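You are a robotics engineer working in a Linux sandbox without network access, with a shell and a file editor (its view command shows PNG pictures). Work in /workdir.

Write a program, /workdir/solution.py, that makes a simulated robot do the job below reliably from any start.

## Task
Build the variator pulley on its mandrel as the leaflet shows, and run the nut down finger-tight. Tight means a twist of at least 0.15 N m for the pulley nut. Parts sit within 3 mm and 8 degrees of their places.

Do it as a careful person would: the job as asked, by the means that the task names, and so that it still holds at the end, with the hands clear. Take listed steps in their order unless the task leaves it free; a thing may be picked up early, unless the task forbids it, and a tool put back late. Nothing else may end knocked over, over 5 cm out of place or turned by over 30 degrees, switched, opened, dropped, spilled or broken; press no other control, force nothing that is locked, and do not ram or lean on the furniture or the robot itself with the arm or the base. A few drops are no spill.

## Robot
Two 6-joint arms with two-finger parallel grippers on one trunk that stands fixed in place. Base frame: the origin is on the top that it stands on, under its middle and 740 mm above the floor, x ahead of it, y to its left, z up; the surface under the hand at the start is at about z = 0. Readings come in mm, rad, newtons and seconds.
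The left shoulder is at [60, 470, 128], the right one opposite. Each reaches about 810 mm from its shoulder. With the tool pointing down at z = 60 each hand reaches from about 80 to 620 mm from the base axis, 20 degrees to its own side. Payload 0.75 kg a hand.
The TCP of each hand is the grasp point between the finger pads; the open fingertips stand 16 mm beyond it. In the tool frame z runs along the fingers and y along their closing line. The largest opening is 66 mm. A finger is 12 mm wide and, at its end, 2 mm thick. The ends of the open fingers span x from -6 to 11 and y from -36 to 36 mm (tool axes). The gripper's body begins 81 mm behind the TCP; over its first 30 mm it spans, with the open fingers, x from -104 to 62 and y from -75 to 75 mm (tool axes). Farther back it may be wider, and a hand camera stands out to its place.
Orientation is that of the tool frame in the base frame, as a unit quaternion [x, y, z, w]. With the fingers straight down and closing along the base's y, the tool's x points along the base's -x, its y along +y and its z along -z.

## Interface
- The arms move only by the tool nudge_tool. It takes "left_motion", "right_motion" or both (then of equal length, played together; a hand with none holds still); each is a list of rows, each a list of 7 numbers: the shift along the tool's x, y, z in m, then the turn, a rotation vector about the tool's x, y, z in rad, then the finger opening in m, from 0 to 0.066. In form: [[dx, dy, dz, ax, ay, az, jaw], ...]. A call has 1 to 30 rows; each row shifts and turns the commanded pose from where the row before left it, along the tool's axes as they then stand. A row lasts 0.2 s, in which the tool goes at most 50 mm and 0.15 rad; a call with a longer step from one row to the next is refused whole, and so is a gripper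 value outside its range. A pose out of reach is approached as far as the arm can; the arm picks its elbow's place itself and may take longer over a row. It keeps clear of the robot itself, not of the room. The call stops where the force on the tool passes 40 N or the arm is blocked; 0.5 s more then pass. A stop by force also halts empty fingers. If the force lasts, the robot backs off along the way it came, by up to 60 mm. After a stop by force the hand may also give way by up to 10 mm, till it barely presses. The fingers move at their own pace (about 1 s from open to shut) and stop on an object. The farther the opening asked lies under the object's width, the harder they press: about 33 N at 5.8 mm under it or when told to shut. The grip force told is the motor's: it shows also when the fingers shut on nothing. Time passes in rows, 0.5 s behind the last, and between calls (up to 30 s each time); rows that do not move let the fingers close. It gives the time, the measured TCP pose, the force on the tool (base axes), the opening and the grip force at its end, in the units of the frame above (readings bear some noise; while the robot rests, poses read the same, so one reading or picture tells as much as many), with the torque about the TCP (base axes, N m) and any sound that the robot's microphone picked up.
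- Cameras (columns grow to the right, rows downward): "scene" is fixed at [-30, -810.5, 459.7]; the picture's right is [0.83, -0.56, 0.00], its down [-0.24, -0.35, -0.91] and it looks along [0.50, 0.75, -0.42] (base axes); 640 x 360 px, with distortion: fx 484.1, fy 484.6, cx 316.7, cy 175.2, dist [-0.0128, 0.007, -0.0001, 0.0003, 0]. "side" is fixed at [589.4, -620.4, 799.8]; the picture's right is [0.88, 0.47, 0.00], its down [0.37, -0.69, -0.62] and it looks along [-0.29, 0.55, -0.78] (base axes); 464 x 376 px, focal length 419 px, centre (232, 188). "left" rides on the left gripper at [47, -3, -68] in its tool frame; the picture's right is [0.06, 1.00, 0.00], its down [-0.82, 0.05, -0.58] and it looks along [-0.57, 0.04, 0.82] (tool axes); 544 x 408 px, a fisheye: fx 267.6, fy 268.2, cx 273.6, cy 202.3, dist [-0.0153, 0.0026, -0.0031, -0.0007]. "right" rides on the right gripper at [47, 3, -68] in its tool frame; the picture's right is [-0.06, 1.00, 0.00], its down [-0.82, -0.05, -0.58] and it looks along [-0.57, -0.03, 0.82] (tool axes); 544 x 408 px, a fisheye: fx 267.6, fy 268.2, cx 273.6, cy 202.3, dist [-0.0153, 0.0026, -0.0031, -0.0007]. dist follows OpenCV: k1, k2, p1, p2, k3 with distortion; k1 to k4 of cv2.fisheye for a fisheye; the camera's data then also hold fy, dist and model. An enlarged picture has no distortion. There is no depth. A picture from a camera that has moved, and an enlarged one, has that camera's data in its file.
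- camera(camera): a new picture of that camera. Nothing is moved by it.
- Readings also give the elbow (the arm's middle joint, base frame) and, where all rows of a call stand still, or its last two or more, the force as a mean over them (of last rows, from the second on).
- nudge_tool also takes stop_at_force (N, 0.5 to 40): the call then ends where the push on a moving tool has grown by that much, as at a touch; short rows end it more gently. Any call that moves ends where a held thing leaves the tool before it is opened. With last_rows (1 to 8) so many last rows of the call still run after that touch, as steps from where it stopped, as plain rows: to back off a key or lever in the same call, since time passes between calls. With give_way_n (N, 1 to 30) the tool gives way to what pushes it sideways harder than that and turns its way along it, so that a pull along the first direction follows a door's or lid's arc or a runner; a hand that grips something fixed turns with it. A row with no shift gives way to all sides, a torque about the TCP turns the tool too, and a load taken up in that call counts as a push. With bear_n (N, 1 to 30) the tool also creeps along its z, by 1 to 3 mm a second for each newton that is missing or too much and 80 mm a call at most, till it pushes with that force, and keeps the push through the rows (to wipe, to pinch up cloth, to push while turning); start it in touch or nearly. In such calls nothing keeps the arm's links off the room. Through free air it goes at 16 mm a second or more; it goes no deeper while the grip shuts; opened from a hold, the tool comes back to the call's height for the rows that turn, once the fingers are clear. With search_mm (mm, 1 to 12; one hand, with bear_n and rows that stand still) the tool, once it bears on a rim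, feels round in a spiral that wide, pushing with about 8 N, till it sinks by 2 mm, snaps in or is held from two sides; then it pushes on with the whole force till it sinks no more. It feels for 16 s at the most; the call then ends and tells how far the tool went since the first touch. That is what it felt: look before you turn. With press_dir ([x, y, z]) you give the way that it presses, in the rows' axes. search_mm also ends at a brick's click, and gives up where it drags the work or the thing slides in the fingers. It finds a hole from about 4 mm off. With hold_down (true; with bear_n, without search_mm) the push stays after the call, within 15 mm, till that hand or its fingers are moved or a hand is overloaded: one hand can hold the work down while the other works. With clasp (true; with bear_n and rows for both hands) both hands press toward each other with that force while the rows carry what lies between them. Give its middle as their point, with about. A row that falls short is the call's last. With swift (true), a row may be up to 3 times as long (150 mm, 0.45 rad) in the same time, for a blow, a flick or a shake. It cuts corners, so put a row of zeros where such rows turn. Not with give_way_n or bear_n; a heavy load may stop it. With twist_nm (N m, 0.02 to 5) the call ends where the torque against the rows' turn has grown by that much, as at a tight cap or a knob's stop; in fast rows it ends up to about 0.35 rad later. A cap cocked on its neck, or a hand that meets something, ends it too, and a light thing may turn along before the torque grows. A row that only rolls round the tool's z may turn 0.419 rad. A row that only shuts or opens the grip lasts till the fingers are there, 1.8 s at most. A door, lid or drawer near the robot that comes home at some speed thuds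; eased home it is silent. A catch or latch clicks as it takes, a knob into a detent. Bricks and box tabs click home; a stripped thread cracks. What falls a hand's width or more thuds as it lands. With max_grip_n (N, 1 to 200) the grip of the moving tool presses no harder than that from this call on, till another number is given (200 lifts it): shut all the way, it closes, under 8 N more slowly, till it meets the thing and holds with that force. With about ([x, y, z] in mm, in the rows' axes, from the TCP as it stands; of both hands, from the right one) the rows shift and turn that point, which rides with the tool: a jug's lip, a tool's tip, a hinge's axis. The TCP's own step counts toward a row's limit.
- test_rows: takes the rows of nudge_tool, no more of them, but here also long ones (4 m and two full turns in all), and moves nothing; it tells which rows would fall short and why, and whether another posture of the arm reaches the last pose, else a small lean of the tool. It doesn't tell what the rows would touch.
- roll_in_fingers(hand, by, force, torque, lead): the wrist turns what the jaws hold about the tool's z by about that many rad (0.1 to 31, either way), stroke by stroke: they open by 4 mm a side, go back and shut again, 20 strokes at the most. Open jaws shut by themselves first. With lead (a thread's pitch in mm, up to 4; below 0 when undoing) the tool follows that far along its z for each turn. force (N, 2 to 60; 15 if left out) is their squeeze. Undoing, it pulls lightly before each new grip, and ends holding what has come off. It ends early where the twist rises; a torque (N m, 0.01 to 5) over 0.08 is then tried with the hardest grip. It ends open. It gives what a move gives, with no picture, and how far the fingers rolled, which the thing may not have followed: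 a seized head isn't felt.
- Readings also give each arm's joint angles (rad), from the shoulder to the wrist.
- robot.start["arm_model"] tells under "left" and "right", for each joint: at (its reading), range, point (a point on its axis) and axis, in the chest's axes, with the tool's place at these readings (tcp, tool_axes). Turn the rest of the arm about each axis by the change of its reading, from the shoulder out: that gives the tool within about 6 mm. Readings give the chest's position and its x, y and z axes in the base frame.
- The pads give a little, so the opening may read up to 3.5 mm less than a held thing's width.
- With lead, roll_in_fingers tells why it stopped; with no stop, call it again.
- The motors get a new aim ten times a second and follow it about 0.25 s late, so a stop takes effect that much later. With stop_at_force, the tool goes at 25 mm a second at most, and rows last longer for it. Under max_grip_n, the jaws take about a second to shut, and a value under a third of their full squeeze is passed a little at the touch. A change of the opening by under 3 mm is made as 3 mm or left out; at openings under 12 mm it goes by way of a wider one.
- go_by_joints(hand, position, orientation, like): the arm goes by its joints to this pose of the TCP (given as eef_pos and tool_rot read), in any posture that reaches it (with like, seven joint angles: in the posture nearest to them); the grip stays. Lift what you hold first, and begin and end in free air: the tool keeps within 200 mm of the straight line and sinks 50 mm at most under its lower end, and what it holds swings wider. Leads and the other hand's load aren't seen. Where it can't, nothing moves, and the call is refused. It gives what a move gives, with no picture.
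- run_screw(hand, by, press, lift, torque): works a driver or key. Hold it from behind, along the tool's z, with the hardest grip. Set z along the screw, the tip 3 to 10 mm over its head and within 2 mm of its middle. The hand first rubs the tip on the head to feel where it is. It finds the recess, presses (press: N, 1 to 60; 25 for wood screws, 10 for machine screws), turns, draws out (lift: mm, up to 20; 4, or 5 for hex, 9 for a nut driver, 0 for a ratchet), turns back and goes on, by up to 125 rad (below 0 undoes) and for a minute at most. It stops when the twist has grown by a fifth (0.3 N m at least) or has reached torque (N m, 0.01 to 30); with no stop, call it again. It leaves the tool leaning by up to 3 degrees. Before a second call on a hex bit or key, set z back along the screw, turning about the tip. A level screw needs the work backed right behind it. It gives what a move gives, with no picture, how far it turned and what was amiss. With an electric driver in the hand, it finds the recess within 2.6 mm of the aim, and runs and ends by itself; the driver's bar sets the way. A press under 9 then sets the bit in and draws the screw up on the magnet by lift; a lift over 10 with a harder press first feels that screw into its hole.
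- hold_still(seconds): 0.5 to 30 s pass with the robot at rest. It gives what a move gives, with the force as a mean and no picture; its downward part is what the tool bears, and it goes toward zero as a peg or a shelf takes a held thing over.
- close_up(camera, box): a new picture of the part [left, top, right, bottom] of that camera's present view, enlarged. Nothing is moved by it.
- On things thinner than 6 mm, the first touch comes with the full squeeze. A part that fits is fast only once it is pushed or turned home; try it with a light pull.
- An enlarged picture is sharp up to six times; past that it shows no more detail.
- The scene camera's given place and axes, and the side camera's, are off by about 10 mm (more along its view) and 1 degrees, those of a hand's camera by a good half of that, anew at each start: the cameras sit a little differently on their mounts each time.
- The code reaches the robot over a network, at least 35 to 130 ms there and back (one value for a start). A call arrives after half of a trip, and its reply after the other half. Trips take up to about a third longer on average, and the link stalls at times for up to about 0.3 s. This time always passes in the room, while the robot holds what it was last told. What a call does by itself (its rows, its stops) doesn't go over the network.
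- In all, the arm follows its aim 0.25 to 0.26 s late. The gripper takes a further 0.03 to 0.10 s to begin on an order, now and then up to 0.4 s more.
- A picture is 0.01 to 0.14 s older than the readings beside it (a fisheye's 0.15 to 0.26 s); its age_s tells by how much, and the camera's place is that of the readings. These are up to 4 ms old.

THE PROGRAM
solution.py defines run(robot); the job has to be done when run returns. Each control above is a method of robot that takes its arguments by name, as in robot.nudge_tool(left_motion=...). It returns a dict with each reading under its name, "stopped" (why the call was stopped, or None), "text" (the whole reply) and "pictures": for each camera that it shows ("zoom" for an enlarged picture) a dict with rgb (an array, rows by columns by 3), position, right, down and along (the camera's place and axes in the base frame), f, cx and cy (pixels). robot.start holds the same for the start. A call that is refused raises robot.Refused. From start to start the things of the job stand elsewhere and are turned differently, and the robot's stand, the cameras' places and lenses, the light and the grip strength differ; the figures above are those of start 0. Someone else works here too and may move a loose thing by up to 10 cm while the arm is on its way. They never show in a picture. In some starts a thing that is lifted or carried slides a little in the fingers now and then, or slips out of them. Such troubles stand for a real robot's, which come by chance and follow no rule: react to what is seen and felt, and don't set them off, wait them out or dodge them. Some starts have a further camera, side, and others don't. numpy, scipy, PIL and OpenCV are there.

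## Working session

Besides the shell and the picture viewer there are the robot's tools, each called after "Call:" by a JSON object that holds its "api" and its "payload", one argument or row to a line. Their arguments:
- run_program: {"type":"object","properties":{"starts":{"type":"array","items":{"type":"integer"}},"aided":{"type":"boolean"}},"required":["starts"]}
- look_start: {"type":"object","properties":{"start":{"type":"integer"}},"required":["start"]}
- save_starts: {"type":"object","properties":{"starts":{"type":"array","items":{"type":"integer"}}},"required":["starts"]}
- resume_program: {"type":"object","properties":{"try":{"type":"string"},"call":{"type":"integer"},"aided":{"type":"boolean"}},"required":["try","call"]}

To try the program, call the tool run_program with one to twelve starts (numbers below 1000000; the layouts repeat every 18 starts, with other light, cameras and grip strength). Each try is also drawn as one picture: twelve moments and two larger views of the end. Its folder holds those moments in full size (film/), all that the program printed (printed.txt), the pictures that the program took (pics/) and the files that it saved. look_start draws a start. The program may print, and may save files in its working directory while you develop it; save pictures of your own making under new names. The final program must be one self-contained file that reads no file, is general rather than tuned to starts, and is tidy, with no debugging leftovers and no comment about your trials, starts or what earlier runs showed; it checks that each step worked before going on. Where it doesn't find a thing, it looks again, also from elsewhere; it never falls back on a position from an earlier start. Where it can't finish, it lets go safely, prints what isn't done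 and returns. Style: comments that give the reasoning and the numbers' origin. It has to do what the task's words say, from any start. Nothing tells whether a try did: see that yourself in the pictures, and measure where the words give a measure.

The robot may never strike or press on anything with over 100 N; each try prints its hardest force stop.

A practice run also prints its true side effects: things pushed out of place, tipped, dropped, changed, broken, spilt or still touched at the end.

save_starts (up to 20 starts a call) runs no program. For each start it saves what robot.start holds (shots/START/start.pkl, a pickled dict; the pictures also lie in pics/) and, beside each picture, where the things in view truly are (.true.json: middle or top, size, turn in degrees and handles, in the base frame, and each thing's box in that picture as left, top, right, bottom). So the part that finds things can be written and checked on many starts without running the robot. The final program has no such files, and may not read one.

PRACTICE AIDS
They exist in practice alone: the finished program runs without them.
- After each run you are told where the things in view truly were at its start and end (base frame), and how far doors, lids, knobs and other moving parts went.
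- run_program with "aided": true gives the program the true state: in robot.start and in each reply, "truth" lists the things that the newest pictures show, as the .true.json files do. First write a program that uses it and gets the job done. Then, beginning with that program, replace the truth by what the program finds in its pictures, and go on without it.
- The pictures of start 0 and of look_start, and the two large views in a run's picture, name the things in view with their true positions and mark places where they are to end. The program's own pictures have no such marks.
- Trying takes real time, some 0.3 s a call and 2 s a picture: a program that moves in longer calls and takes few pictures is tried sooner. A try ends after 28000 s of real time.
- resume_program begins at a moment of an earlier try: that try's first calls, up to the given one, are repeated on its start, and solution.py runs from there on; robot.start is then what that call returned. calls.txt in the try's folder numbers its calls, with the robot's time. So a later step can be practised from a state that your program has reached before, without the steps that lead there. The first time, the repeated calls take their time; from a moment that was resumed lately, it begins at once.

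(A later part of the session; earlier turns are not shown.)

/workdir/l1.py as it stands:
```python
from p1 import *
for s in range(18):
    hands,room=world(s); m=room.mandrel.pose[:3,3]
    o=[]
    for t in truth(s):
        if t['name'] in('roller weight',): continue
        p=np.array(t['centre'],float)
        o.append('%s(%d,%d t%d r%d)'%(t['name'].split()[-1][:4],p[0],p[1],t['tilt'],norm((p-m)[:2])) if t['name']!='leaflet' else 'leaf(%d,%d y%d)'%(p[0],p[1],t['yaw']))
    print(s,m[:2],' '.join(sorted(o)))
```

```bash
cd /workdir && ls && wc -l src/*.py && cat mk.sh && cat x1.py && grep -n "DBG" src/*.py
```

```text
a1.py
a2.py
arm.pkl
c1.py
c5.py
dev.py
e.py
e1.py
e2.py
e3.py
e4.py
ed.py
g1.py
l1.py
m2.py
m3.py
m4.py
m5.py
m6.py
mk.sh
mock.py
mont.py
old
p1.py
p2.py
p3.py
p4.py
pics
room.pkl
runs
s1.py
s2.py
s3.py
s4.py
s5.py
shots
solution.py
src
start0
t.py
t1.py
t2.py
t3.py
t4.py
t5.py
t6.py
t7.py
tr.py
v
v1.py
v2.py
v3.py
v4.py
v5.py
x1.py
x2.py
y1.py
   216 src/a_geom.py
   232 src/b_view.py
   270 src/c_parts.py
    88 src/d_kin.py
    89 src/e_arm.py
   122 src/f_room.py
   226 src/g_hand.py
    63 src/h_calibrate.py
   125 src/i_chart.py
   181 src/j_lookout.py
   136 src/k_stack.py
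   128 src/l_plan.py
   110 src/m_nut.py
   296 src/n_job.py
  2282 total
#!/bin/bash
cd /workdir; cat src/[a-y]_*.py "$@" > solution.py


import pickle,time,sys
np.set_printoptions(precision=2,suppress=True,linewidth=200)
OUT=open('out.txt','w'); KEPT=[0]
def say(*a): print(*a,file=OUT,flush=True)
def keep(name,view,items):
    im=cv2.resize(view.rgb,None,fx=1.5,fy=1.5,interpolation=cv2.INTER_CUBIC); raw=im.copy()
    for k,(shape,T) in enumerate(items):
        hid=np.concatenate([NOTHING]+[apply(t,s.triangles) for s,t in items if s is not shape])
        for u in (view.pixels(view.edge_samples(shape,T,hid)[0])+.5)*1.5-.5: cv2.circle(im,(int(round(u[0])),int(round(u[1]))),1,[(0,255,255),(255,0,255)][k%2],-1)
    KEPT[0]+=1; cv2.imwrite('k%03d_%s.jpg'%(KEPT[0],name),im[...,::-1]); print('    [k%03d]'%KEPT[0],file=OUT)
DUMPED=[0]
def dump(name,view,stack,part):
    DUMPED[0]+=1
    pickle.dump(dict(jpg=cv2.imencode('.png',view.rgb)[1],lens=view.lens.__dict__,camera=view.camera,table=view.table,blockers=view.blockers,frame=stack.frame,
        members=[(p.kind.name,p.in_frame,p is part) for p in sorted(stack.room.built(),key=lambda p:SEATS.index(p.seat))]),open('d%03d_%s.pkl'%(DUMPED[0],name),'wb'))
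ARMLOG=[]
def dump_hold(view,hand,kind,tips,expected):
    DUMPED[0]+=1
    pickle.dump(dict(jpg=cv2.imencode('.png',view.rgb)[1],lens=view.lens.__dict__,camera=view.camera,table=view.table,blockers=view.blockers,kind=kind.name,tips=tips,expected=expected,tool=hand.tool,grip=hand.grip,part=id(hand.load)),open('d%03d_hold.pkl'%DUMPED[0],'wb'))
src/e_arm.py:84:        before, aim_before = self.angles, self.aim  # DBG
src/e_arm.py:86:        ARMLOG.append((self.side, before, aim_before, np.array(aims), np.array(path) - self.chain.offsets, self.angles, done, learn, rest, self.read('contact_force'), getattr(self, 'load', None) and self.load.kind.name, self.edge, self.trim))  # DBG
src/g_hand.py:22:    say('   firm %.2f %.0f  moved %.2f %.0f' % (*firm[1:], *moved[1:]))  # DBG
src/g_hand.py:160:                say('   creep %.1f %.2f' % (height, aside))  # DBG
src/g_hand.py:183:            say('   sink %.1f' % aim, (self.tool - tool)[:3, 3], self.read('contact_force'))  # DBG
src/g_hand.py:192:        say('   wiggle', (self.tool - tool)[:3, 3], self.read('contact_force'))  # DBG
src/g_hand.py:202:        dump_hold(view, self, kind, tips, expected)  # DBG
src/g_hand.py:205:        say('  hold', round(fit.match, 2), round(fit.support), difference(hold, self.hold) / [1, 1, 1, DEG, DEG, DEG], self.read('grip_width'))  # DBG
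src/g_hand.py:206:        keep('hold', view, [(kind.shape, fit.pose)])  # DBG
src/h_calibrate.py:43:        say('sight', hand.side, round(fit.match, 2), difference(fit.pose, mandrel.pose) / [1, 1, 1, DEG, DEG, DEG])  # DBG
src/j_lookout.py:46:        say('rough', [(round(float(r[0]), 2), r[1][:2, 3]) for r in rough])  # DBG
src/j_lookout.py:71:                say('tray', round(score, 2), best[1:], other[1:], best.pose[:3, 3] - self.room.mandrel.pose[:3, 3], heading(best.pose[:, 0]) / DEG)  # DBG
src/j_lookout.py:72:                keep('tray', view, [(TRAY.shape, best.pose)])  # DBG
src/j_lookout.py:134:            say('examine', place, size, [(kind.name, round(fit.match, 2), round(fit.support)) for fit, kind in found[:3]])  # DBG
src/j_lookout.py:167:        say('find_on', [(round(fit.match, 2), round(fit.support)) for fit in found])  # DBG
src/j_lookout.py:170:            keep('find_on', view, [(kind.shape, best.pose)])  # DBG
src/k_stack.py:65:        say('  stack', round(fit.match, 2), round(fit.support), apply(fit.pose, Z * height) - point, difference(fit.pose, self.frame)[3:] / DEG)  # DBG
src/k_stack.py:66:        keep('stack', view, [(model.shape, fit.pose)])  # DBG
src/k_stack.py:76:        dump('inspect', view, self, part)  # DBG
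src/k_stack.py:82:        keep('seated', view, [(part.kind.shape, fit.pose), (self.model(without=part).shape, self.frame)])  # DBG
src/k_stack.py:85:        say('   colour', round(coloured, 2))  # DBG
src/k_stack.py:99:        say('  SEATED', kind.name, round(fit.match, 2), round(fit.support), round(shift, 1), round(tilt / DEG, 1), difference(there, seat) / [1, 1, 1, DEG, DEG, DEG])  # DBG
src/k_stack.py:114:        say('  RIBS', round(fit.match, 2), round(heading(plate.in_frame[:, 0]) / DEG, 1))  # DBG
src/m_nut.py:35:        say('  NUT', round(fit.match, 2), round(fit.support), round(self.gap, 2), fit.pose[:3, 3] - Z * TIGHT_Z, difference(fit.pose, self.nut.in_frame)[3:] / DEG)  # DBG
src/m_nut.py:59:            say('  nut grip', hand.read('grip_width'), hand.read('finger_force'), (hand.tool - tool)[:3, 3])  # DBG
src/m_nut.py:77:        say('  turn', round(angles[-1] / DEG), round(difference(self.tool, self.hand.tool)[5] / DEG), (self.hand.reply['stopped'] or '')[:70], (self.hand.tool - path[-1])[:3, 3], self.hand.read('grip_width'), self.hand.read('contact_force'), self.hand.read('wrist_torque'))  # DBG
src/m_nut.py:100:        say('  TWIST', round(self.twist, 2), friction, round(self.gap, 2))  # DBG
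src/n_job.py:29:        say('survey', self.hands[0].reply['t'], [(p.kind.name, p.middle) for p in self.room.parts], self.room.mandrel.pose[:3, 3], [h.chain.offsets / DEG for h in self.hands])  # DBG
src/n_job.py:30:        pickle.dump(dict(ground=cv2.imencode('.png', np.uint16(self.room.ground * 10))[1], things=[(p.kind.name, p.pose) for p in self.room.things()], offsets=[h.chain.offsets for h in self.hands]), open('room.pkl', 'wb'))  # DBG
src/n_job.py:44:                say('SETBACK', setback)  # DBG
src/n_job.py:47:        say('DONE', round(runner.twist, 2), round(runner.gap, 2))  # DBG
src/n_job.py:94:        say('search', kind.name, near)  # DBG
src/n_job.py:148:        say('choose', pick.plan.kind.name, round(pick.cost, 1), pick.hand.side, pick.grip, 'skew', rotvec(pick.skew.turn) / DEG, pick.plan.part.middle, max(h.reply['t'] for h in self.hands))  # DBG
src/n_job.py:166:        say('  hover', round(fit.match, 2), round(fit.support), difference(part.pose, placement) / [1, 1, 1, DEG, DEG, DEG])  # DBG
src/n_job.py:167:        keep('hover', view, [(kind.shape, fit.pose)])  # DBG
src/n_job.py:168:        say('  colour', round(view.coloured(kind, fit.pose, triangles_of(near)), 2))  # DBG
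src/n_job.py:178:        say('  grip', hand.read('grip_width'), hand.read('finger_force'), (hand.tool - tool)[:3, 3])  # DBG
src/n_job.py:200:        say('deliver', hand.side, final, goal[:3, 3], 'lean %.0f' % (angle_between((goal @ inv(hand.hold))[:3, 2], -Z) / DEG))  # DBG
src/n_job.py:294:        say('NOT DONE', reason)  # DBG
src/n_job.py:296:    pickle.dump(ARMLOG, open('arm.pkl', 'wb'))  # DBG
```

```bash
cd /workdir && cat src/n_job.py
```

```text
# --------------------------------------------------------------------------
# The job.
# --------------------------------------------------------------------------

ATTEMPTS = 16       # at one seat; setting a part down on the way, and looking for it, count as one each
MISSES = 2          # with one grip, before the part is set down to be taken anew
STROKES = 36        # at the nut, which needs about a dozen


class GivenUp(Exception):
    """Nothing is left to try."""


class Job:
    def __init__(self, robot):
        self.hands = [Hand(robot, 'left'), Hand(robot, 'right')]
        self.room = Room([hand.chain for hand in self.hands])
        for hand, other in zip(self.hands, self.hands[::-1]):
            hand.room, hand.other = self.room, other
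        self.lookout, self.stack = Lookout(self.hands, self.room), None
        self.last_seen = None       # where a part went missing
        self.misses = 0             # how often the part in the hand has failed to go in

    def run(self):
        self.lookout.survey()
        self.stack = Stack(self.room)
        say('survey', self.hands[0].reply['t'], [(p.kind.name, p.middle) for p in self.room.parts], self.room.mandrel.pose[:3, 3], [h.chain.offsets / DEG for h in self.hands])  # DBG
        pickle.dump(dict(ground=cv2.imencode('.png', np.uint16(self.room.ground * 10))[1], things=[(p.kind.name, p.pose) for p in self.room.things()], offsets=[h.chain.offsets for h in self.hands]), open('room.pkl', 'wb'))  # DBG
        runner, attempts = NutRunner(self.hands, self.stack), collections.Counter()
        while runner.stage:
            seat = next(iter(self.stack.empty_seats()), None)
            attempts[seat] += 1
            if attempts[seat] > (ATTEMPTS if seat else STROKES):
                raise GivenUp(f'the {seat.kind.name} could not be built in' if seat else 'the nut could not be tightened')
            try:
                if seat:
                    self.advance(seat)
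                else:
                    runner.stage()
            except Setback as setback:
                print(f'{(seat.kind if seat else NUT).name}: {setback}')
                say('SETBACK', setback)  # DBG
                self.recover()
        print(f'The pulley is built, and the nut is down and tight with about {runner.twist:.2f} N m.')
        say('DONE', round(runner.twist, 2), round(runner.gap, 2))  # DBG

    def advance(self, seat):
        """Do the next thing that a seat needs."""
        hand = next((hand for hand in self.hands if hand.load), None)
        if hand:
            self.deliver(hand, seat)
        elif self.last_seen is not None or not self.room.loose(seat.kind):
            self.search(seat.kind)
        else:
            self.deliver(self.pick(seat), seat)

    def recover(self):
        """Take note of a part that has left the fingers, and lift the hands clear."""
        for hand in self.hands:
            if not hand.parked:
                hand.resynchronise()
                if hand.load and hand.set_fingers(0) < 1:
                    self.abandon(hand)
                with contextlib.suppress(Setback):
                    hand.move(raised(hand.tool, np.clip(170 - hand.tool[2, 3], 10, 50)))

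    def withdraw(self):
        """Put down what is still held, and take the hands away from the work."""
        for hand in sorted(self.hands, key=lambda hand: not hand.load):
            for _ in range(4):
                try:
                    if hand.load:
                        self.set_down(hand, self.plan(hand.load).any_stop(hand))
                    hand.park()
                    break
                except Setback:
                    self.recover()

    def lose(self, part, place):
        self.room.parts.remove(part)
        self.last_seen = place

    def abandon(self, hand):
        """Open the hand, and count its part as missing."""
        self.lose(hand.load, hand.tool[:3, 3])
        hand.set_fingers(max(hand.load.kind.widths[hand.grip], hand.read('grip_width')) + SPARE)
        hand.load = None

    def search(self, kind):
        """Look for a missing part: first round the place where it was last, then everywhere."""
        near, self.last_seen = self.last_seen, None
        say('search', kind.name, near)  # DBG
        if near is not None:
            if self.stack.distance(near) < 70:
                self.search_stack(kind)
            self.lookout.search_round(kind, near)
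        for y in (220, 140, 320):
            if kind in self.lookout.missing() and not self.room.loose(kind):
                self.lookout.sweep(self.lookout.chart_table(y))
                self.search_stack(kind)
        if kind in self.lookout.missing() and not self.room.loose(kind):
            raise GivenUp(f'no {kind.name} was found')

    def search_stack(self, kind):
        """A part that is lost over the pulley may have fallen into a seat, or lie on top."""
        stack, sides = self.stack, []
        for slant in (10, 35):
            if kind in self.lookout.missing():
                with contextlib.suppress(Setback):
                    view = stack.look(self.lookout.visit(stack.middle, 190, slant, sides))
                    sides.append(unit(stack.middle - view.eye))
                    if not stack.adopt(view, kind):
                        self.lookout.find_on(view, kind, stack.perches(kind))

    def plan(self, part):
        seat = self.stack.empty_seats(part.kind)[0]
        return Plan(self.hands, self.room, part, self.stack.frame @ seat.pose, seat.entry)

    def hemmed_in(self, seat):
        """A part beside the mandrel that is easier to move away now than to reach once this seat is filled."""
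        for part in self.room.parts if seat.kind is FACE else ():
            if part.kind is not FACE and not part.seat and self.stack.distance(part.middle) < CROWDED:
                self.room.parts.append(Part(seat.kind, self.stack.frame @ seat.pose))
                later = self.plan(part).first_grip(True).cost
                self.room.parts.pop()
                if self.plan(part).first_grip(True).cost < later - 2 * STOP_COST:
                    return [part]
        return []

    def choose(self, seat):
        """The part to fetch for a seat, and how: straight if one can be, else by way of the table."""
        parts = self.room.loose(seat.kind)
        in_the_way = [part for part in parts if self.stack.distance(part.middle) < 56]
        plans = [self.plan(part) for part in in_the_way or self.hemmed_in(seat) or parts]
        picks = [plan.first_grip(False) for plan in plans]
        if min(pick.cost for pick in picks) > STOP_COST:
            for plan in plans[1:]:
                plan.stops = plans[0].stops     # they differ only in the little room that each part takes
            picks += [plan.first_grip(True) for plan in plans]
        if min(pick.cost for pick in picks) > 3 * STOP_COST:
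            picks += [plan.first_grip(True, skew) for plan in plans for skew in SKEWS]
        pick = min(picks, key=lambda pick: pick.cost)
        if pick.cost == np.inf:
            self.lose(pick.plan.part, pick.plan.part.middle)    # perhaps it doesn't lie as it seemed to
            raise Setback('no grip on it is within reach')
        say('choose', pick.plan.kind.name, round(pick.cost, 1), pick.hand.side, pick.grip, 'skew', rotvec(pick.skew.turn) / DEG, pick.plan.part.middle, max(h.reply['t'] for h in self.hands))  # DBG
        return pick

    def pick(self, seat):
        _, plan, hand, placement, grip, skew = self.choose(seat)
        part, kind, width = plan.part, plan.kind, plan.kind.widths[grip]
        approach = kind.grips[grip] @ skew.turn
        tool = placement @ approach
        roomy = plan.heights.hand_overlap(tool[None], width + skew.wider + SPARE, TIGHT, skew.leeway)[0] <= SLACK
        hand.opening = opening = width + skew.wider + (SPARE if roomy else SNUG)
        hand.failures.append(tool)      # until it has worked
        hand.travel(raised(tool, HOVER + kind.radius))
        view = hand.look(part.middle, kind.radius + 14)
        near = [thing for thing in self.room.things(part) if norm(thing.middle - part.middle) < thing.kind.radius + 70]
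        fit = best_fits(view, kind, [turned(Z * a * DEG, part.middle) @ placement for a in (0, -8, 8)],
                        [12, 12, 3, 3, 3, 8], 12, triangles_of(near), keep=2)[0]
        part.pose = kind.equivalent(fit.pose, placement)
        shift, turn = kind.mismatch(part.pose, placement)
        say('  hover', round(fit.match, 2), round(fit.support), difference(part.pose, placement) / [1, 1, 1, DEG, DEG, DEG])  # DBG
        keep('hover', view, [(kind.shape, fit.pose)])  # DBG
        say('  colour', round(view.coloured(kind, fit.pose, triangles_of(near)), 2))  # DBG
        if fit.match < 0.55 or shift > 8 or turn > 12 or view.coloured(kind, fit.pose, triangles_of(near)) < LEAST_COLOUR:
            hand.failures.pop()
            self.lose(part, apply(placement, kind.middle))
            raise Setback('it is not as it was')
        tool = part.pose @ approach
        hand.creep(raised(tool, 4), 1.0)
        if hand.sink(tool, 0) > (1.8 if kind is WASHER else 3):      # about half of what the fingers would get hold of
            raise Setback('the fingers met something')
        hand.set_fingers(0)
        say('  grip', hand.read('grip_width'), hand.read('finger_force'), (hand.tool - tool)[:3, 3])  # DBG
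        if not hand.holds(width, skew.wider):
            hand.set_fingers(opening)
            raise Setback('the fingers missed it')
        hand.load, hand.hold, hand.grip, self.misses = part, inv(hand.tool) @ part.pose, grip, 0
        hand.hold[1, 3] = inv(approach)[1, 3]       # the fingers centre it between them
        try:
            hand.move(raised(hand.tool, 30))
        except Setback:     # it has slipped out, or the fingers have caught what it lies on
            self.abandon(hand)
            raise
        if not skew.wider or hand.read('grip_width') < width:
            hand.hold = skew.turn @ hand.hold       # and as a rule they turn it square, once it hangs free
        else:
            self.misses = MISSES
        hand.failures.pop()
        hand.inspect_load()
        return hand

    def deliver(self, hand, seat):
        """Take the held part to its seat, or to the table if it needs another grip or its turn hasn't come."""
        goal, final = self.plan(hand.load).destination(hand, self.misses >= MISSES or hand.load.kind is not seat.kind)
        say('deliver', hand.side, final, goal[:3, 3], 'lean %.0f' % (angle_between((goal @ inv(hand.hold))[:3, 2], -Z) / DEG))  # DBG
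        hand.failures.append(goal @ inv(hand.hold))
        self.misses += 1
        if final:
            self.build_in(hand, seat, inv(self.stack.frame) @ goal)
        else:
            self.set_down(hand, goal)
        hand.failures.pop()

    def let_go(self, hand, placement, rise):
        part, hand.load = hand.load, None
        part.pose = placement
        hand.set_fingers(hand.read('grip_width') + SNUG + 2.5)      # the pads give 1.5 mm of that
        hand.move(raised(hand.tool, rise))

    def set_down(self, hand, goal):
        hand.travel(raised(goal @ inv(hand.hold), HOVER))
        if hand.inspect_load():
            tool = goal @ inv(hand.hold)
            hand.creep(raised(tool, 3), 1.5)
            if hand.sink(tool, 4.5) > 4:
                raise Setback('something is in the way')
            self.let_go(hand, goal, HOVER)
        else:       # however it lies in the fingers, it is safe to let go of once it touches
            hand.sink(goal @ inv(hand.hold), 15)
            self.abandon(hand)
            hand.move(raised(hand.tool, 2 * HOVER))

    def look_past_load(self, hand, hover, height):
        """Find the stack from as near a pose as the held part allows."""
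        tip = apply(self.stack.frame, hexagon(9, TIP_Z))
        back, aside = unit(np.cross(Z, hover[:3, 1])), unit(hover[:3, 1] * (1, 1, 0))
        shifts = [back * b + aside * a for b in (0, -12, 12, -24, 24) for a in (0, -40, 40, -70, 70, -100, 100)]
        tools = pose(np.array(shifts)) @ hover
        free = hand.chain.allows(np.array([hand.chain.reaching(tool) for tool in tools]), 2)
        heights = self.room.heights(hand.load)
        free &= heights.hand_overlap(tools, hand.read('grip_width'), 2 * ROOMY) <= 0
        free &= heights.overlap(tools, apply(hand.hold, hand.load.kind.corners), 2 * ROOMY) <= 0
        cost = [norm(shift) - 150 * hand.would_see(hand.chain.forward(hand.chain.reaching(tool)), tip) + 300 * (not ok)
                for shift, tool, ok in zip(shifts, tools, free)]
        hand.travel(tools[np.argmin(cost)])
        self.stack.locate(self.stack.look(hand), height, apply(hand.tool @ hand.hold, hand.load.kind.shape.triangles))

    def build_in(self, hand, seat, placement):
        """Lower the held part into its seat, where it is to lie like that in the stack's frame."""
        part, stack = hand.load, self.stack
        foot = apply(placement, part.kind.corners)[:, 2].min()
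        clear = TIP_Z + 16 - foot

        def seated():
            return stack.frame @ placement @ inv(hand.hold)

        self.look_past_load(hand, raised(seated(), clear), foot + seat.entry)
        hand.move(raised(seated(), clear))
        if not hand.inspect_load():
            raise Setback('it cannot be made out in the fingers')
        tool = seated()
        hand.creep(raised(tool, seat.entry + 2), 0.5)
        left = hand.sink(tool, 3)
        for size in (2, 3, 4):
            if left > 2.2:
                # A guide is only moved toward its rib, which stops it over the notch; sideways it would drag the plate round.
                outward = (stack.frame @ placement)[:3, 0]
                hand.wiggle(tool, [size * math.sin(a) * -outward if part.kind is GUIDE else polar(size, a)
                                   for a in np.arange(1, 9) * 45 * DEG])
                left = hand.sink(tool, 3)
        if left > 2.2:
            hand.move(raised(tool, clear))
            raise Setback(f'it stuck {left:.0f} mm above its seat')
        self.let_go(hand, stack.frame @ placement, max(TIP_Z + 30 - hand.tool[2, 3], 30))
        stack.put(part, seat, placement)
        self.verify(hand, part)

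    def verify(self, hand, part):
        """See that a part is in its seat: from where the hand is, and if that isn't clear, from two other sides."""
        sides = []
        for attempt in range(3):
            with contextlib.suppress(Setback):
                if attempt:
                    hand = self.lookout.visit(part.middle, 170, 25, sides)
                sides.append(unit(part.middle - hand.camera[:3, 3]))
                if self.stack.confirms(self.stack.look(hand), part):
                    return
        self.lose(part, part.middle)
        raise Setback('it is not in its seat')


def run(robot):
    job = Job(robot)
    try:
        job.run()
    except (GivenUp, Setback, robot.Refused) as reason:
        left = collections.Counter(seat.kind.name for seat in (job.stack.empty_seats() if job.stack else SEATS))
        print(f'Not done: {reason}. Still to do:', *(f'{n} x {name},' for name, n in left.items()), 'tightening the nut.')
        say('NOT DONE', reason)  # DBG
    job.withdraw()
    pickle.dump(ARMLOG, open('arm.pkl', 'wb'))  # DBG
```

```bash
cd /workdir && ./mk.sh x1.py && cat mock.py | head -120 && python l1.py 2>&1 | head -60
```

```text
"""kinematic stand-in: checks code paths and planning only"""
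import dev,p1,sys,time
from dev import *
class Refused(Exception): pass
class Robot:
    Refused=Refused
    def __init__(s,n):
        s.start=pickle.load(open(f'shots/{n}/start.pkl','rb')); s.r={k:v for k,v in s.start.items()}; s.ch={h:Chain(s.start,h) for h in('left','right')}
        s.cmd={}; s.calls=0; s.pics=0; s.grip={'left':66,'right':66}; s.r['stopped']=None; s.job=None
    def out(s,h,T):
        c=s.ch[h]; q=c.inverse(T); assert np.isfinite(q).all() and c.allows(q,0),(h,q,T)
        if not hasattr(s,'q'): s.q={}
        old=s.q.get(h,q); d=q-old-BAND_MIDDLE; new=old+np.sign(d)*np.maximum(abs(d)-BAND_HALF,0) if h in s.q else q; s.q[h]=new
        T=c.forward(new); s.r=dict(s.r); s.r[h+'_eef_pos']=T[:3,3].tolist(); s.r[h+'_tool_rot']=Rotation.from_matrix(T[:3,:3]).as_quat().tolist()
        a=np.zeros(7); a[MOVING]=new*c.signs; s.r[h+'_joint angles']=a.tolist(); return s.r
    def go_by_joints(s,hand,position,orientation,like):
        s.cmd[hand]=pose(position,Rotation.from_quat(orientation).as_matrix()); return s.out(hand,s.cmd[hand])
    def nudge_tool(s,**k):
        s.calls+=1; h='left' if 'left_motion' in k else 'right'
        for r in k[h+'_motion']:
            r=np.array(r); assert norm(r[:3])<=.05 and norm(r[3:6])<=.15 and 0<=r[6]<=.066,r
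            s.cmd[h]=s.cmd[h]@pose(r[:3]*1000,rot(r[3:6])); s.out(h,s.cmd[h]); s.r['t']+=.2
        s.r[h+'_grip_width']=r[6]*1000 if r[6]>0 else s.width; s.r['t']+=.5
        return s.r

    def close_up(s,camera,box):
        s.pics+=1; return {'pictures':{'zoom':dict(s.start['pictures'][camera])}}
    def camera(s,camera): return {'pictures':{camera:s.start['pictures'][camera]}}
real=dev.best_fits
def fake(view,kind,guesses,*a,**k):
    if REAL: real(view,kind,guesses,*a,**k)
    return [Fit(guesses[0],.8,100)]
dev.best_fits=fake; dev.fit_edges0=dev.fit_edges
REAL='-r' in sys.argv
if not REAL: dev.fit_edges=lambda sights,start,*a,**k:Fit(start,.8,100)
if '-v' not in sys.argv: dev.say=lambda *a: print(*a) if a[0] in('SETBACK','NOT DONE') else None
Stack.confirms=lambda *a: True; View.coloured=lambda *a: 1.0
def fm(self,hand): pass
NutRunner.measure=fm
_turn=NutRunner.turn
def turn(self,angles,push=0,**o):
    _turn(self,angles,push,**o); self.hand.reply[self.hand.side+'_wrist_torque']=[0,0,.4 if self.gap<.1 else .05]; return self.gap>.1 or 'twist_nm' not in o
NutRunner.turn=turn
for n in [int(a) for a in sys.argv[1:] if a[0]!='-']:
    R=Robot(n); t0=time.time()
    def survey(self):
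        _,room=p1.world(n); self.room.__dict__.update(room.__dict__)
        for h in self.hands: h.park()
    Lookout.survey=survey
    ch=Job.choose
    def choose(self,seat,ch=ch):
        r=ch(self,seat); R.width=r.plan.kind.widths[r.grip]-2; return r
    Job.choose=choose
    dev.run(R); Job.choose=ch; print(n,'calls',R.calls,'pics',R.pics,'t',round(R.r['t']),'cpu',round(time.time()-t0),flush=True)
0 [ 390. -110.] bush(361,151 t0 r262) face(159,35 t0 r272) guid(309,-392 t0 r293) guid(330,-139 t0 r66) guid(439,-263 t0 r160) leaf(623,-153 y-88) nut(217,-189 t0 r190) plat(429,235 t0 r347) wash(417,-394 t0 r285)
1 [390. -60.] bush(213,307 t0 r407) face(213,-48 t0 r177) guid(131,-215 t0 r301) guid(283,-411 t0 r366) guid(348,52 t180 r119) leaf(576,-120 y-94) nut(504,149 t0 r238) plat(255,119 t0 r224) wash(417,-344 t0 r285)
2 [390.  40.] bush(361,169 t0 r132) face(195,172 t0 r235) guid(209,-155 t0 r266) guid(282,52 t0 r108) guid(473,-39 t0 r114) leaf(608,72 y-89) nut(243,360 t0 r352) plat(367,467 t0 r427) wash(417,-244 t0 r285)
3 [390. -10.] bush(248,340 t0 r377) face(212,101 t0 r209) guid(122,-200 t0 r328) guid(469,-87 t0 r110) guid(494,-238 t0 r250) leaf(601,6 y-92) nut(460,120 t0 r147) plat(496,344 t0 r369) wash(417,-294 t0 r285)
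4 [240. -60.] bush(341,-57 t0 r101) face(226,158 t0 r218) guid(144,-128 t0 r117) guid(321,-257 t0 r213) guid(333,-330 t0 r285) leaf(489,-97 y-90) nut(344,-107 t0 r114) plat(248,351 t0 r411) wash(267,-344 t0 r285)
5 [340.  40.] bush(164,-11 t0 r183) face(201,183 t0 r199) guid(367,178 t0 r140) guid(406,205 t0 r177) guid(513,-269 t0 r354) leaf(584,40 y-90) nut(201,45 t0 r139) plat(435,355 t0 r329) wash(367,-244 t0 r285)
6 [290.  90.] bush(325,234 t0 r148) face(149,139 t0 r149) guid(225,-195 t0 r292) guid(323,155 t0 r72) guid(500,-202 t0 r359) leaf(508,91 y-96) nut(144,44 t0 r153) plat(399,389 t0 r318) wash(317,-194 t0 r285)
7 [240.  90.] bush(332,207 t0 r148) face(208,309 t0 r221) guid(-45,-60 t0 r322) guid(106,79 t0 r134) guid(346,-212 t0 r320) leaf(471,30 y-89) nut(327,-40 t0 r156) plat(377,472 t0 r405) wash(267,-194 t0 r285)
8 [ 290. -110.] bush(179,185 t0 r315) face(231,80 t0 r198) guid(206,-35 t0 r112) guid(296,-199 t0 r89) guid(356,63 t0 r185) leaf(493,-75 y-89) nut(174,-99 t0 r116) plat(386,239 t0 r361) wash(317,-394 t0 r285)
9 [390.  40.] bush(291,364 t0 r338) face(253,140 t0 r169) guid(283,51 t0 r107) guid(421,139 t90 r103) guid(466,-152 t0 r206) leaf(627,2 y-91) nut(481,-59 t0 r134) plat(432,345 t0 r307) wash(410,-186 t13 r226)
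10 [240.  90.] bush(141,44 t0 r109) face(211,287 t0 r199) guid(109,5 t0 r156) guid(295,-290 t0 r383) guid(336,130 t0 r104) leaf(484,90 y-90) nut(330,-36 t0 r154) plat(224,496 t0 r406) wash(271,-171 t0 r262)
11 [390. -60.] bush(215,68 t0 r216) face(146,242 t0 r388) guid(272,-55 t0 r118) guid(294,109 t0 r194) guid(367,78 t0 r139) leaf(636,-101 y-91) nut(442,54 t0 r125) plat(437,218 t0 r281) wash(420,-279 t11 r221)
12 [290.  40.] bush(45,324 t0 r375) face(169,254 t0 r245) guid(130,70 t0 r162) guid(367,57 t90 r78) guid(378,-58 t0 r131) leaf(504,-53 y-90) nut(310,228 t0 r189) plat(344,382 t0 r346) wash(316,-244 t0 r285)
13 [290. -60.] bush(223,274 t0 r340) face(124,134 t0 r255) guid(372,-239 t0 r196) guid(383,-166 t0 r141) guid(492,-277 t0 r296) leaf(527,-19 y-86) nut(80,-41 t0 r210) plat(322,274 t0 r335) wash(311,-277 t10 r218)
14 [390. -60.] bush(294,68 t0 r160) face(174,168 t0 r314) guid(311,-398 t0 r347) guid(313,-139 t90 r110) guid(348,40 t0 r108) leaf(578,-73 y-89) nut(275,-143 t0 r141) plat(350,216 t0 r278) wash(411,-324 t0 r264)
15 [340.  90.] bush(126,262 t0 r274) face(325,406 t0 r316) guid(180,151 t0 r171) guid(396,-288 t0 r382) guid(476,-158 t0 r282) leaf(567,92 y-90) nut(194,59 t0 r149) plat(474,370 t0 r310) wash(364,-143 t0 r234)
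16 [340.  40.] bush(402,442 t0 r406) face(187,54 t0 r153) guid(446,-258 t0 r316) guid(482,-145 t0 r233) guid(78,-144 t0 r320) leaf(564,115 y-94) nut(398,208 t0 r177) plat(262,322 t0 r292) wash(367,-244 t0 r285)
17 [290. -60.] bush(186,-75 t0 r105) face(341,120 t0 r187) guid(137,-65 t0 r153) guid(373,-357 t0 r308) guid(39,-115 t0 r256) leaf(532,-84 y-90) nut(303,240 t0 r300) plat(141,213 t0 r311) wash(321,-296 t0 r238)
```

```bash
cd /workdir && export OMP_NUM_THREADS=1 && (timeout 560 python mock.py 0 1 3 10 14 > /tmp/m1.txt 2>&1 & timeout 560 python mock.py 15 16 17 7 > /tmp/m2.txt 2>&1; wait; cat /tmp/m1.txt /tmp/m2.txt)
```

```text
The pulley is built, and the nut is down and tight with about 0.35 N m.
0 calls 467 pics 76 t 673 cpu 48
The pulley is built, and the nut is down and tight with about 0.35 N m.
1 calls 492 pics 79 t 729 cpu 61
The pulley is built, and the nut is down and tight with about 0.35 N m.
3 calls 469 pics 76 t 707 cpu 75
The pulley is built, and the nut is down and tight with about 0.35 N m.
10 calls 519 pics 82 t 774 cpu 68
The pulley is built, and the nut is down and tight with about 0.35 N m.
14 calls 466 pics 76 t 695 cpu 48
The pulley is built, and the nut is down and tight with about 0.35 N m.
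15 calls 489 pics 79 t 707 cpu 50
The pulley is built, and the nut is down and tight with about 0.35 N m.
16 calls 433 pics 70 t 630 cpu 42
The pulley is built, and the nut is down and tight with about 0.35 N m.
17 calls 453 pics 73 t 672 cpu 35
slide guide: no grip on it is within reach
SETBACK no grip on it is within reach
The pulley is built, and the nut is down and tight with about 0.35 N m.
7 calls 544 pics 88 t 840 cpu 63
```

Call:
{"api": "run_program", "payload": {
  "starts": [68,69,70,71,73,75,82]
}}

```text
start 68: the program ran to its end; ended at 1320 s after 750 calls; force stops 0; side effects: none; picture: runs/028_start68/film.png
truly, at the start (base frame, mm): steel bush middle [294.0, 68.0, 17.0], turned -57.0 degrees; sliding pulley face middle [174.0, 168.0, 19.0], turned -14.0 degrees; ramp plate middle [350.0, 216.0, 5.0], turned -153.0 degrees; roller weight middle [291.0, -220.0, 17.0], turned -90.0 degrees; roller weight middle [291.0, -265.0, 17.0], turned -90.0 degrees; roller weight middle [286.0, -310.0, 17.0], turned -90.0 degrees; roller weight middle [321.0, -220.0, 17.0], turned -90.0 degrees; roller weight middle [329.0, -265.0, 17.0], turned -90.0 degrees; roller weight middle [320.0, -310.0, 17.0], turned -90.0 degrees; slide guide middle [313.0, -139.0, 6.0], turned -11.0 degrees; slide guide middle [311.0, -398.0, 10.0], turned 39.0 degrees; slide guide middle [348.0, 40.0, 10.0], turned -169.0 degrees; thick washer middle [411.0, -324.0, 10.0], turned -95.0 degrees; pulley nut middle [275.0, -143.0, 7.0], turned 155.0 degrees
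truly, at the end (base frame, mm): steel bush middle [390.0, -60.0, 61.0], turned -76.0 degrees; sliding pulley face middle [390.0, -60.0, 63.0], turned -1.0 degrees; ramp plate middle [390.0, -60.0, 82.0], turned 117.0 degrees; roller weight middle [403.0, -83.0, 67.0], turned -61.0 degrees; roller weight middle [403.0, -38.0, 67.0], turned -121.0 degrees; roller weight middle [364.0, -59.0, 67.0], turned -1.0 degrees; roller weight middle [416.0, -61.0, 67.0], turned 179.0 degrees; roller weight middle [378.0, -37.0, 67.0], turned -61.0 degrees; roller weight middle [376.0, -82.0, 67.0], turned -121.0 degrees; slide guide middle [359.0, -41.0, 80.0], turned 148.0 degrees; slide guide middle [389.0, -97.0, 80.0], turned -92.0 degrees; slide guide middle [423.0, -43.0, 80.0], turned 28.0 degrees; thick washer middle [390.0, -60.0, 89.0], turned -126.0 degrees; pulley nut middle [390.0, -60.0, 97.0], turned 71.0 degrees
sliding face: the fingers missed it
The pulley is built, and the nut is down and tight with about 0.30 N m.

start 69: the program ran to its end; ended at 1229 s after 709 calls; force stops 0; side effects: none; picture: runs/028_start69/film.png
truly, at the start (base frame, mm): steel bush middle [126.0, 262.0, 17.0], turned 112.0 degrees; sliding pulley face middle [325.0, 406.0, 19.0], turned 169.0 degrees; ramp plate middle [474.0, 370.0, 5.0], turned 91.0 degrees; roller weight middle [241.0, -70.0, 17.0], turned -90.0 degrees; roller weight middle [241.0, -115.0, 17.0], turned -90.0 degrees; roller weight middle [241.0, -160.0, 17.0], turned -90.0 degrees; roller weight middle [271.0, -70.0, 17.0], turned -90.0 degrees; roller weight middle [279.0, -115.0, 17.0], turned -90.0 degrees; roller weight middle [279.0, -160.0, 17.0], turned -90.0 degrees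; slide guide middle [180.0, 151.0, 10.0], turned 161.0 degrees; slide guide middle [476.0, -158.0, 10.0], turned -14.0 degrees; slide guide middle [396.0, -288.0, 10.0], turned -9.0 degrees; thick washer middle [364.0, -143.0, 14.0], turned -95.0 degrees; pulley nut middle [194.0, 59.0, 7.0], turned -111.0 degrees; leaflet middle [567.0, 92.0, 133.0], turned -90.0 degrees
truly, at the end (base frame, mm): steel bush middle [340.0, 90.0, 61.0], turned 137.0 degrees; sliding pulley face middle [340.0, 90.0, 63.0], turned 119.0 degrees; ramp plate middle [340.0, 90.0, 82.0], turned 118.0 degrees; roller weight middle [366.0, 89.0, 67.0], turned -1.0 degrees; roller weight middle [354.0, 112.0, 67.0], turned -121.0 degrees; roller weight middle [314.0, 91.0, 67.0], turned -1.0 degrees; roller weight middle [352.0, 67.0, 67.0], turned -61.0 degrees; roller weight middle [328.0, 113.0, 67.0], turned -61.0 degrees; roller weight middle [326.0, 68.0, 67.0], turned -121.0 degrees; slide guide middle [339.0, 53.0, 80.0], turned -91.0 degrees; slide guide middle [309.0, 109.0, 80.0], turned 148.0 degrees; slide guide middle [373.0, 108.0, 80.0], turned 29.0 degrees; thick washer middle [340.0, 89.0, 89.0], turned -93.0 degrees; pulley nut middle [340.0, 90.0, 97.0], turned -112.0 degrees
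The pulley is built, and the nut is down and tight with about 0.35 N m.

start 70: the program ran to its end; ended at 1173 s after 641 calls; force stops 0; side effects: none; picture: runs/028_start70/film.png
truly, at the start (base frame, mm): steel bush middle [402.0, 442.0, 17.0], turned 90.0 degrees; sliding pulley face middle [187.0, 54.0, 19.0], turned 175.0 degrees; ramp plate middle [262.0, 322.0, 5.0], turned -168.0 degrees; roller weight middle [246.0, -120.0, 17.0], turned -89.0 degrees; roller weight middle [241.0, -165.0, 17.0], turned -90.0 degrees; roller weight middle [241.0, -210.0, 17.0], turned -90.0 degrees; roller weight middle [279.0, -120.0, 17.0], turned -90.0 degrees; roller weight middle [275.0, -165.0, 17.0], turned -90.0 degrees; roller weight middle [281.0, -210.0, 17.0], turned -90.0 degrees; slide guide middle [482.0, -145.0, 10.0], turned 16.0 degrees; slide guide middle [446.0, -258.0, 10.0], turned 6.0 degrees; slide guide middle [78.0, -144.0, 10.0], turned -76.0 degrees; thick washer middle [367.0, -244.0, 18.0], turned -90.0 degrees; pulley nut middle [398.0, 208.0, 7.0], turned 101.0 degrees; leaflet middle [564.0, 115.0, 133.0], turned -94.0 degrees
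truly, at the end (base frame, mm): steel bush middle [340.0, 40.0, 61.0], turned 16.0 degrees; sliding pulley face middle [339.0, 40.0, 63.0], turned -116.0 degrees; ramp plate middle [340.0, 40.0, 82.0], turned 123.0 degrees; roller weight middle [354.0, 18.0, 67.0], turned -56.0 degrees; roller weight middle [351.0, 63.0, 67.0], turned -116.0 degrees; roller weight middle [314.0, 38.0, 67.0], turned 4.0 degrees; roller weight middle [365.0, 41.0, 67.0], turned 4.0 degrees; roller weight middle [325.0, 62.0, 67.0], turned -56.0 degrees; roller weight middle [328.0, 17.0, 67.0], turned -116.0 degrees; slide guide middle [371.0, 60.0, 80.0], turned 34.0 degrees; slide guide middle [342.0, 3.0, 80.0], turned -87.0 degrees; slide guide middle [307.0, 56.0, 80.0], turned 153.0 degrees; thick washer middle [341.0, 40.0, 89.0], turned -47.0 degrees; pulley nut middle [340.0, 40.0, 97.0], turned -59.0 degrees
The pulley is built, and the nut is down and tight with about 0.32 N m.

start 71: the program ran to its end; ended at 1299 s after 669 calls; force stops 0; side effects: none; picture: runs/028_start71/film.png
truly, at the start (base frame, mm): steel bush middle [186.0, -75.0, 17.0], turned 88.0 degrees; sliding pulley face middle [341.0, 120.0, 19.0], turned -106.0 degrees; ramp plate middle [141.0, 213.0, 5.0], turned -66.0 degrees; roller weight middle [191.0, -220.0, 17.0], turned -90.0 degrees; roller weight middle [191.0, -265.0, 17.0], turned -90.0 degrees; roller weight middle [191.0, -310.0, 17.0], turned -90.0 degrees; roller weight middle [229.0, -220.0, 17.0], turned -90.0 degrees; roller weight middle [229.0, -265.0, 17.0], turned -90.0 degrees; roller weight middle [229.0, -310.0, 17.0], turned -90.0 degrees; slide guide middle [137.0, -65.0, 10.0], turned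 -20.0 degrees; slide guide middle [39.0, -115.0, 10.0], turned -6.0 degrees; slide guide middle [374.0, -357.0, 10.0], turned 138.0 degrees; thick washer middle [321.0, -296.0, 14.0], turned -107.0 degrees; pulley nut middle [303.0, 240.0, 7.0], turned 33.0 degrees
truly, at the end (base frame, mm): steel bush middle [290.0, -60.0, 61.0], turned 72.0 degrees; sliding pulley face middle [290.0, -60.0, 63.0], turned -124.0 degrees; ramp plate middle [290.0, -60.0, 82.0], turned -5.0 degrees; roller weight middle [304.0, -38.0, 67.0], turned -124.0 degrees; roller weight middle [302.0, -83.0, 67.0], turned -64.0 degrees; roller weight middle [275.0, -81.0, 67.0], turned -124.0 degrees; roller weight middle [316.0, -62.0, 67.0], turned -4.0 degrees; roller weight middle [278.0, -37.0, 67.0], turned 116.0 degrees; roller weight middle [264.0, -57.0, 67.0], turned -4.0 degrees; slide guide middle [323.0, -44.0, 80.0], turned 25.0 degrees; slide guide middle [259.0, -39.0, 80.0], turned 145.0 degrees; slide guide middle [287.0, -97.0, 80.0], turned -94.0 degrees; thick washer middle [290.0, -60.0, 89.0], turned -68.0 degrees; pulley nut middle [290.0, -60.0, 97.0], turned -53.0 degrees
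slide guide: it is not as it was
The pulley is built, and the nut is down and tight with about 0.32 N m.

start 73: the program ran to its end; ended at 972 s after 527 calls; force stops 0; side effects: none; picture: runs/028_start73/film.png
truly, at the start (base frame, mm): steel bush middle [213.0, 307.0, 17.0], turned -43.0 degrees; sliding pulley face middle [213.0, -48.0, 19.0], turned 168.0 degrees; ramp plate middle [255.0, 119.0, 5.0], turned -107.0 degrees; roller weight middle [291.0, -220.0, 17.0], turned -90.0 degrees; roller weight middle [291.0, -265.0, 17.0], turned -90.0 degrees; roller weight middle [291.0, -310.0, 17.0], turned -90.0 degrees; roller weight middle [329.0, -220.0, 17.0], turned -90.0 degrees; roller weight middle [329.0, -265.0, 17.0], turned -90.0 degrees; roller weight middle [329.0, -310.0, 17.0], turned -90.0 degrees; slide guide middle [348.0, 52.0, 10.0], turned -111.0 degrees; slide guide middle [283.0, -411.0, 10.0], turned 108.0 degrees; slide guide middle [131.0, -215.0, 10.0], turned 73.0 degrees; thick washer middle [417.0, -344.0, 18.0], turned -90.0 degrees; pulley nut middle [504.0, 149.0, 7.0], turned 31.0 degrees; leaflet middle [576.0, -120.0, 133.0], turned -94.0 degrees
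truly, at the end (base frame, mm): steel bush middle [390.0, -60.0, 61.0], turned -73.0 degrees; sliding pulley face middle [390.0, -60.0, 63.0], turned 124.0 degrees; ramp plate middle [390.0, -60.0, 82.0], turned -115.0 degrees; roller weight middle [405.0, -81.0, 67.0], turned -56.0 degrees; roller weight middle [402.0, -37.0, 67.0], turned -116.0 degrees; roller weight middle [364.0, -61.0, 67.0], turned -176.0 degrees; roller weight middle [416.0, -57.0, 67.0], turned -176.0 degrees; roller weight middle [376.0, -38.0, 67.0], turned -56.0 degrees; roller weight middle [378.0, -83.0, 67.0], turned -116.0 degrees; slide guide middle [348.0, 52.0, 10.0], turned -111.0 degrees; slide guide middle [393.0, -97.0, 80.0], turned -86.0 degrees; slide guide middle [421.0, -39.0, 80.0], turned 34.0 degrees; thick washer middle [417.0, -344.0, 18.0], turned -90.0 degrees; pulley nut middle [504.0, 149.0, 7.0], turned 31.0 degrees
steel bush: the left hand fell short
sliding face: the fingers missed it
sliding face: it is not as it was
slide guide: it is not as it was
slide guide: it is not as it was
slide guide: it is not as it was
slide guide: it is not as it was
slide guide: it is not as it was
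slide guide: it is not as it was
slide guide: it is not as it was
slide guide: it is not as it was
Not done: the slide guide could not be built in. Still to do: 1 x slide guide, 1 x washer, 1 x nut, tightening the nut.

start 75: the program ran to its end; ended at 1283 s after 722 calls; force stops 0; side effects: none; picture: runs/028_start75/film.png
truly, at the start (base frame, mm): steel bush middle [248.0, 340.0, 17.0], turned -147.0 degrees; sliding pulley face middle [212.0, 101.0, 19.0], turned 6.0 degrees; ramp plate middle [496.0, 344.0, 5.0], turned -135.0 degrees; roller weight middle [291.0, -170.0, 17.0], turned -90.0 degrees; roller weight middle [291.0, -215.0, 17.0], turned -90.0 degrees; roller weight middle [292.0, -260.0, 17.0], turned -92.0 degrees; roller weight middle [329.0, -170.0, 17.0], turned -90.0 degrees; roller weight middle [329.0, -215.0, 17.0], turned -90.0 degrees; roller weight middle [329.0, -260.0, 17.0], turned -90.0 degrees; slide guide middle [122.0, -200.0, 10.0], turned -93.0 degrees; slide guide middle [494.0, -238.0, 10.0], turned -108.0 degrees; slide guide middle [469.0, -87.0, 10.0], turned 171.0 degrees; thick washer middle [417.0, -294.0, 18.0], turned -90.0 degrees; pulley nut middle [460.0, 120.0, 7.0], turned -140.0 degrees; leaflet middle [601.0, 6.0, 133.0], turned -92.0 degrees
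truly, at the end (base frame, mm): steel bush middle [390.0, -10.0, 61.0], turned -177.0 degrees; sliding pulley face middle [390.0, -10.0, 63.0], turned -1.0 degrees; ramp plate middle [391.0, -10.0, 82.0], turned -122.0 degrees; roller weight middle [403.0, -33.0, 67.0], turned -61.0 degrees; roller weight middle [404.0, 12.0, 67.0], turned -121.0 degrees; roller weight middle [378.0, 13.0, 67.0], turned -61.0 degrees; roller weight middle [416.0, -11.0, 67.0], turned 179.0 degrees; roller weight middle [364.0, -10.0, 67.0], turned -1.0 degrees; roller weight middle [377.0, -32.0, 67.0], turned -121.0 degrees; slide guide middle [423.0, 7.0, 80.0], turned 29.0 degrees; slide guide middle [390.0, -47.0, 80.0], turned -91.0 degrees; slide guide middle [358.0, 9.0, 80.0], turned 149.0 degrees; thick washer middle [390.0, -10.0, 89.0], turned -52.0 degrees; pulley nut middle [390.0, -10.0, 97.0], turned -172.0 degrees
nut: it is not as it was
The pulley is built, and the nut is down and tight with about 0.37 N m.

start 82: the program ran to its end; ended at 791 s after 445 calls; force stops 0; side effects: ramp plate is still touched; picture: runs/028_start82/film.png
truly, at the start (base frame, mm): steel bush middle [141.0, 44.0, 17.0], turned -116.0 degrees; sliding pulley face middle [211.0, 287.0, 19.0], turned 23.0 degrees; ramp plate middle [224.0, 496.0, 5.0], turned 143.0 degrees; roller weight middle [143.0, -70.0, 17.0], turned -89.0 degrees; roller weight middle [141.0, -115.0, 17.0], turned -90.0 degrees; roller weight middle [141.0, -160.0, 17.0], turned -90.0 degrees; roller weight middle [179.0, -70.0, 17.0], turned -90.0 degrees; roller weight middle [179.0, -115.0, 17.0], turned -90.0 degrees; roller weight middle [179.0, -160.0, 17.0], turned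 -90.0 degrees; slide guide middle [295.0, -290.0, 10.0], turned 61.0 degrees; slide guide middle [109.0, 5.0, 10.0], turned -174.0 degrees; slide guide middle [336.0, 130.0, 10.0], turned 162.0 degrees; thick washer middle [271.0, -171.0, 10.0], turned -97.0 degrees; pulley nut middle [330.0, -36.0, 7.0], turned 128.0 degrees; leaflet middle [484.0, 90.0, 133.0], turned -90.0 degrees
truly, at the end (base frame, mm): steel bush middle [240.0, 90.0, 61.0], turned -169.0 degrees; sliding pulley face middle [240.0, 90.0, 63.0], turned -4.0 degrees; ramp plate middle [215.0, 494.0, 290.0], turned 146.0 degrees; roller weight middle [214.0, 92.0, 67.0], turned -4.0 degrees; roller weight middle [225.0, 69.0, 67.0], turned -123.0 degrees; roller weight middle [252.0, 67.0, 67.0], turned 117.0 degrees; roller weight middle [266.0, 88.0, 67.0], turned 176.0 degrees; roller weight middle [254.0, 112.0, 67.0], turned -123.0 degrees; roller weight middle [228.0, 113.0, 67.0], turned -64.0 degrees; slide guide middle [295.0, -290.0, 10.0], turned 61.0 degrees; slide guide middle [109.0, 5.0, 10.0], turned -174.0 degrees; slide guide middle [336.0, 130.0, 10.0], turned 162.0 degrees; thick washer middle [271.0, -171.0, 10.0], turned -97.0 degrees; pulley nut middle [330.0, -36.0, 7.0], turned 128.0 degrees
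ramp plate: the left hand was stopped: stopped in row 1 (left hand): the held thing left the tool; the commanded pose is now the measured one
ramp plate: there is no clear way
ramp plate: there is no clear way
ramp plate: there is no clear way
ramp plate: there is no clear way
ramp plate: there is no clear way
ramp plate: there is no clear way
ramp plate: there is no clear way
ramp plate: there is no clear way
ramp plate: there is no clear way
ramp plate: there is no clear way
ramp plate: there is no clear way
ramp plate: there is no clear way
ramp plate: there is no clear way
ramp plate: there is no clear way
Not done: the ramp plate could not be built in. Still to do: 1 x ramp plate, 3 x slide guide, 1 x washer, 1 x nut, tightening the nut.
```

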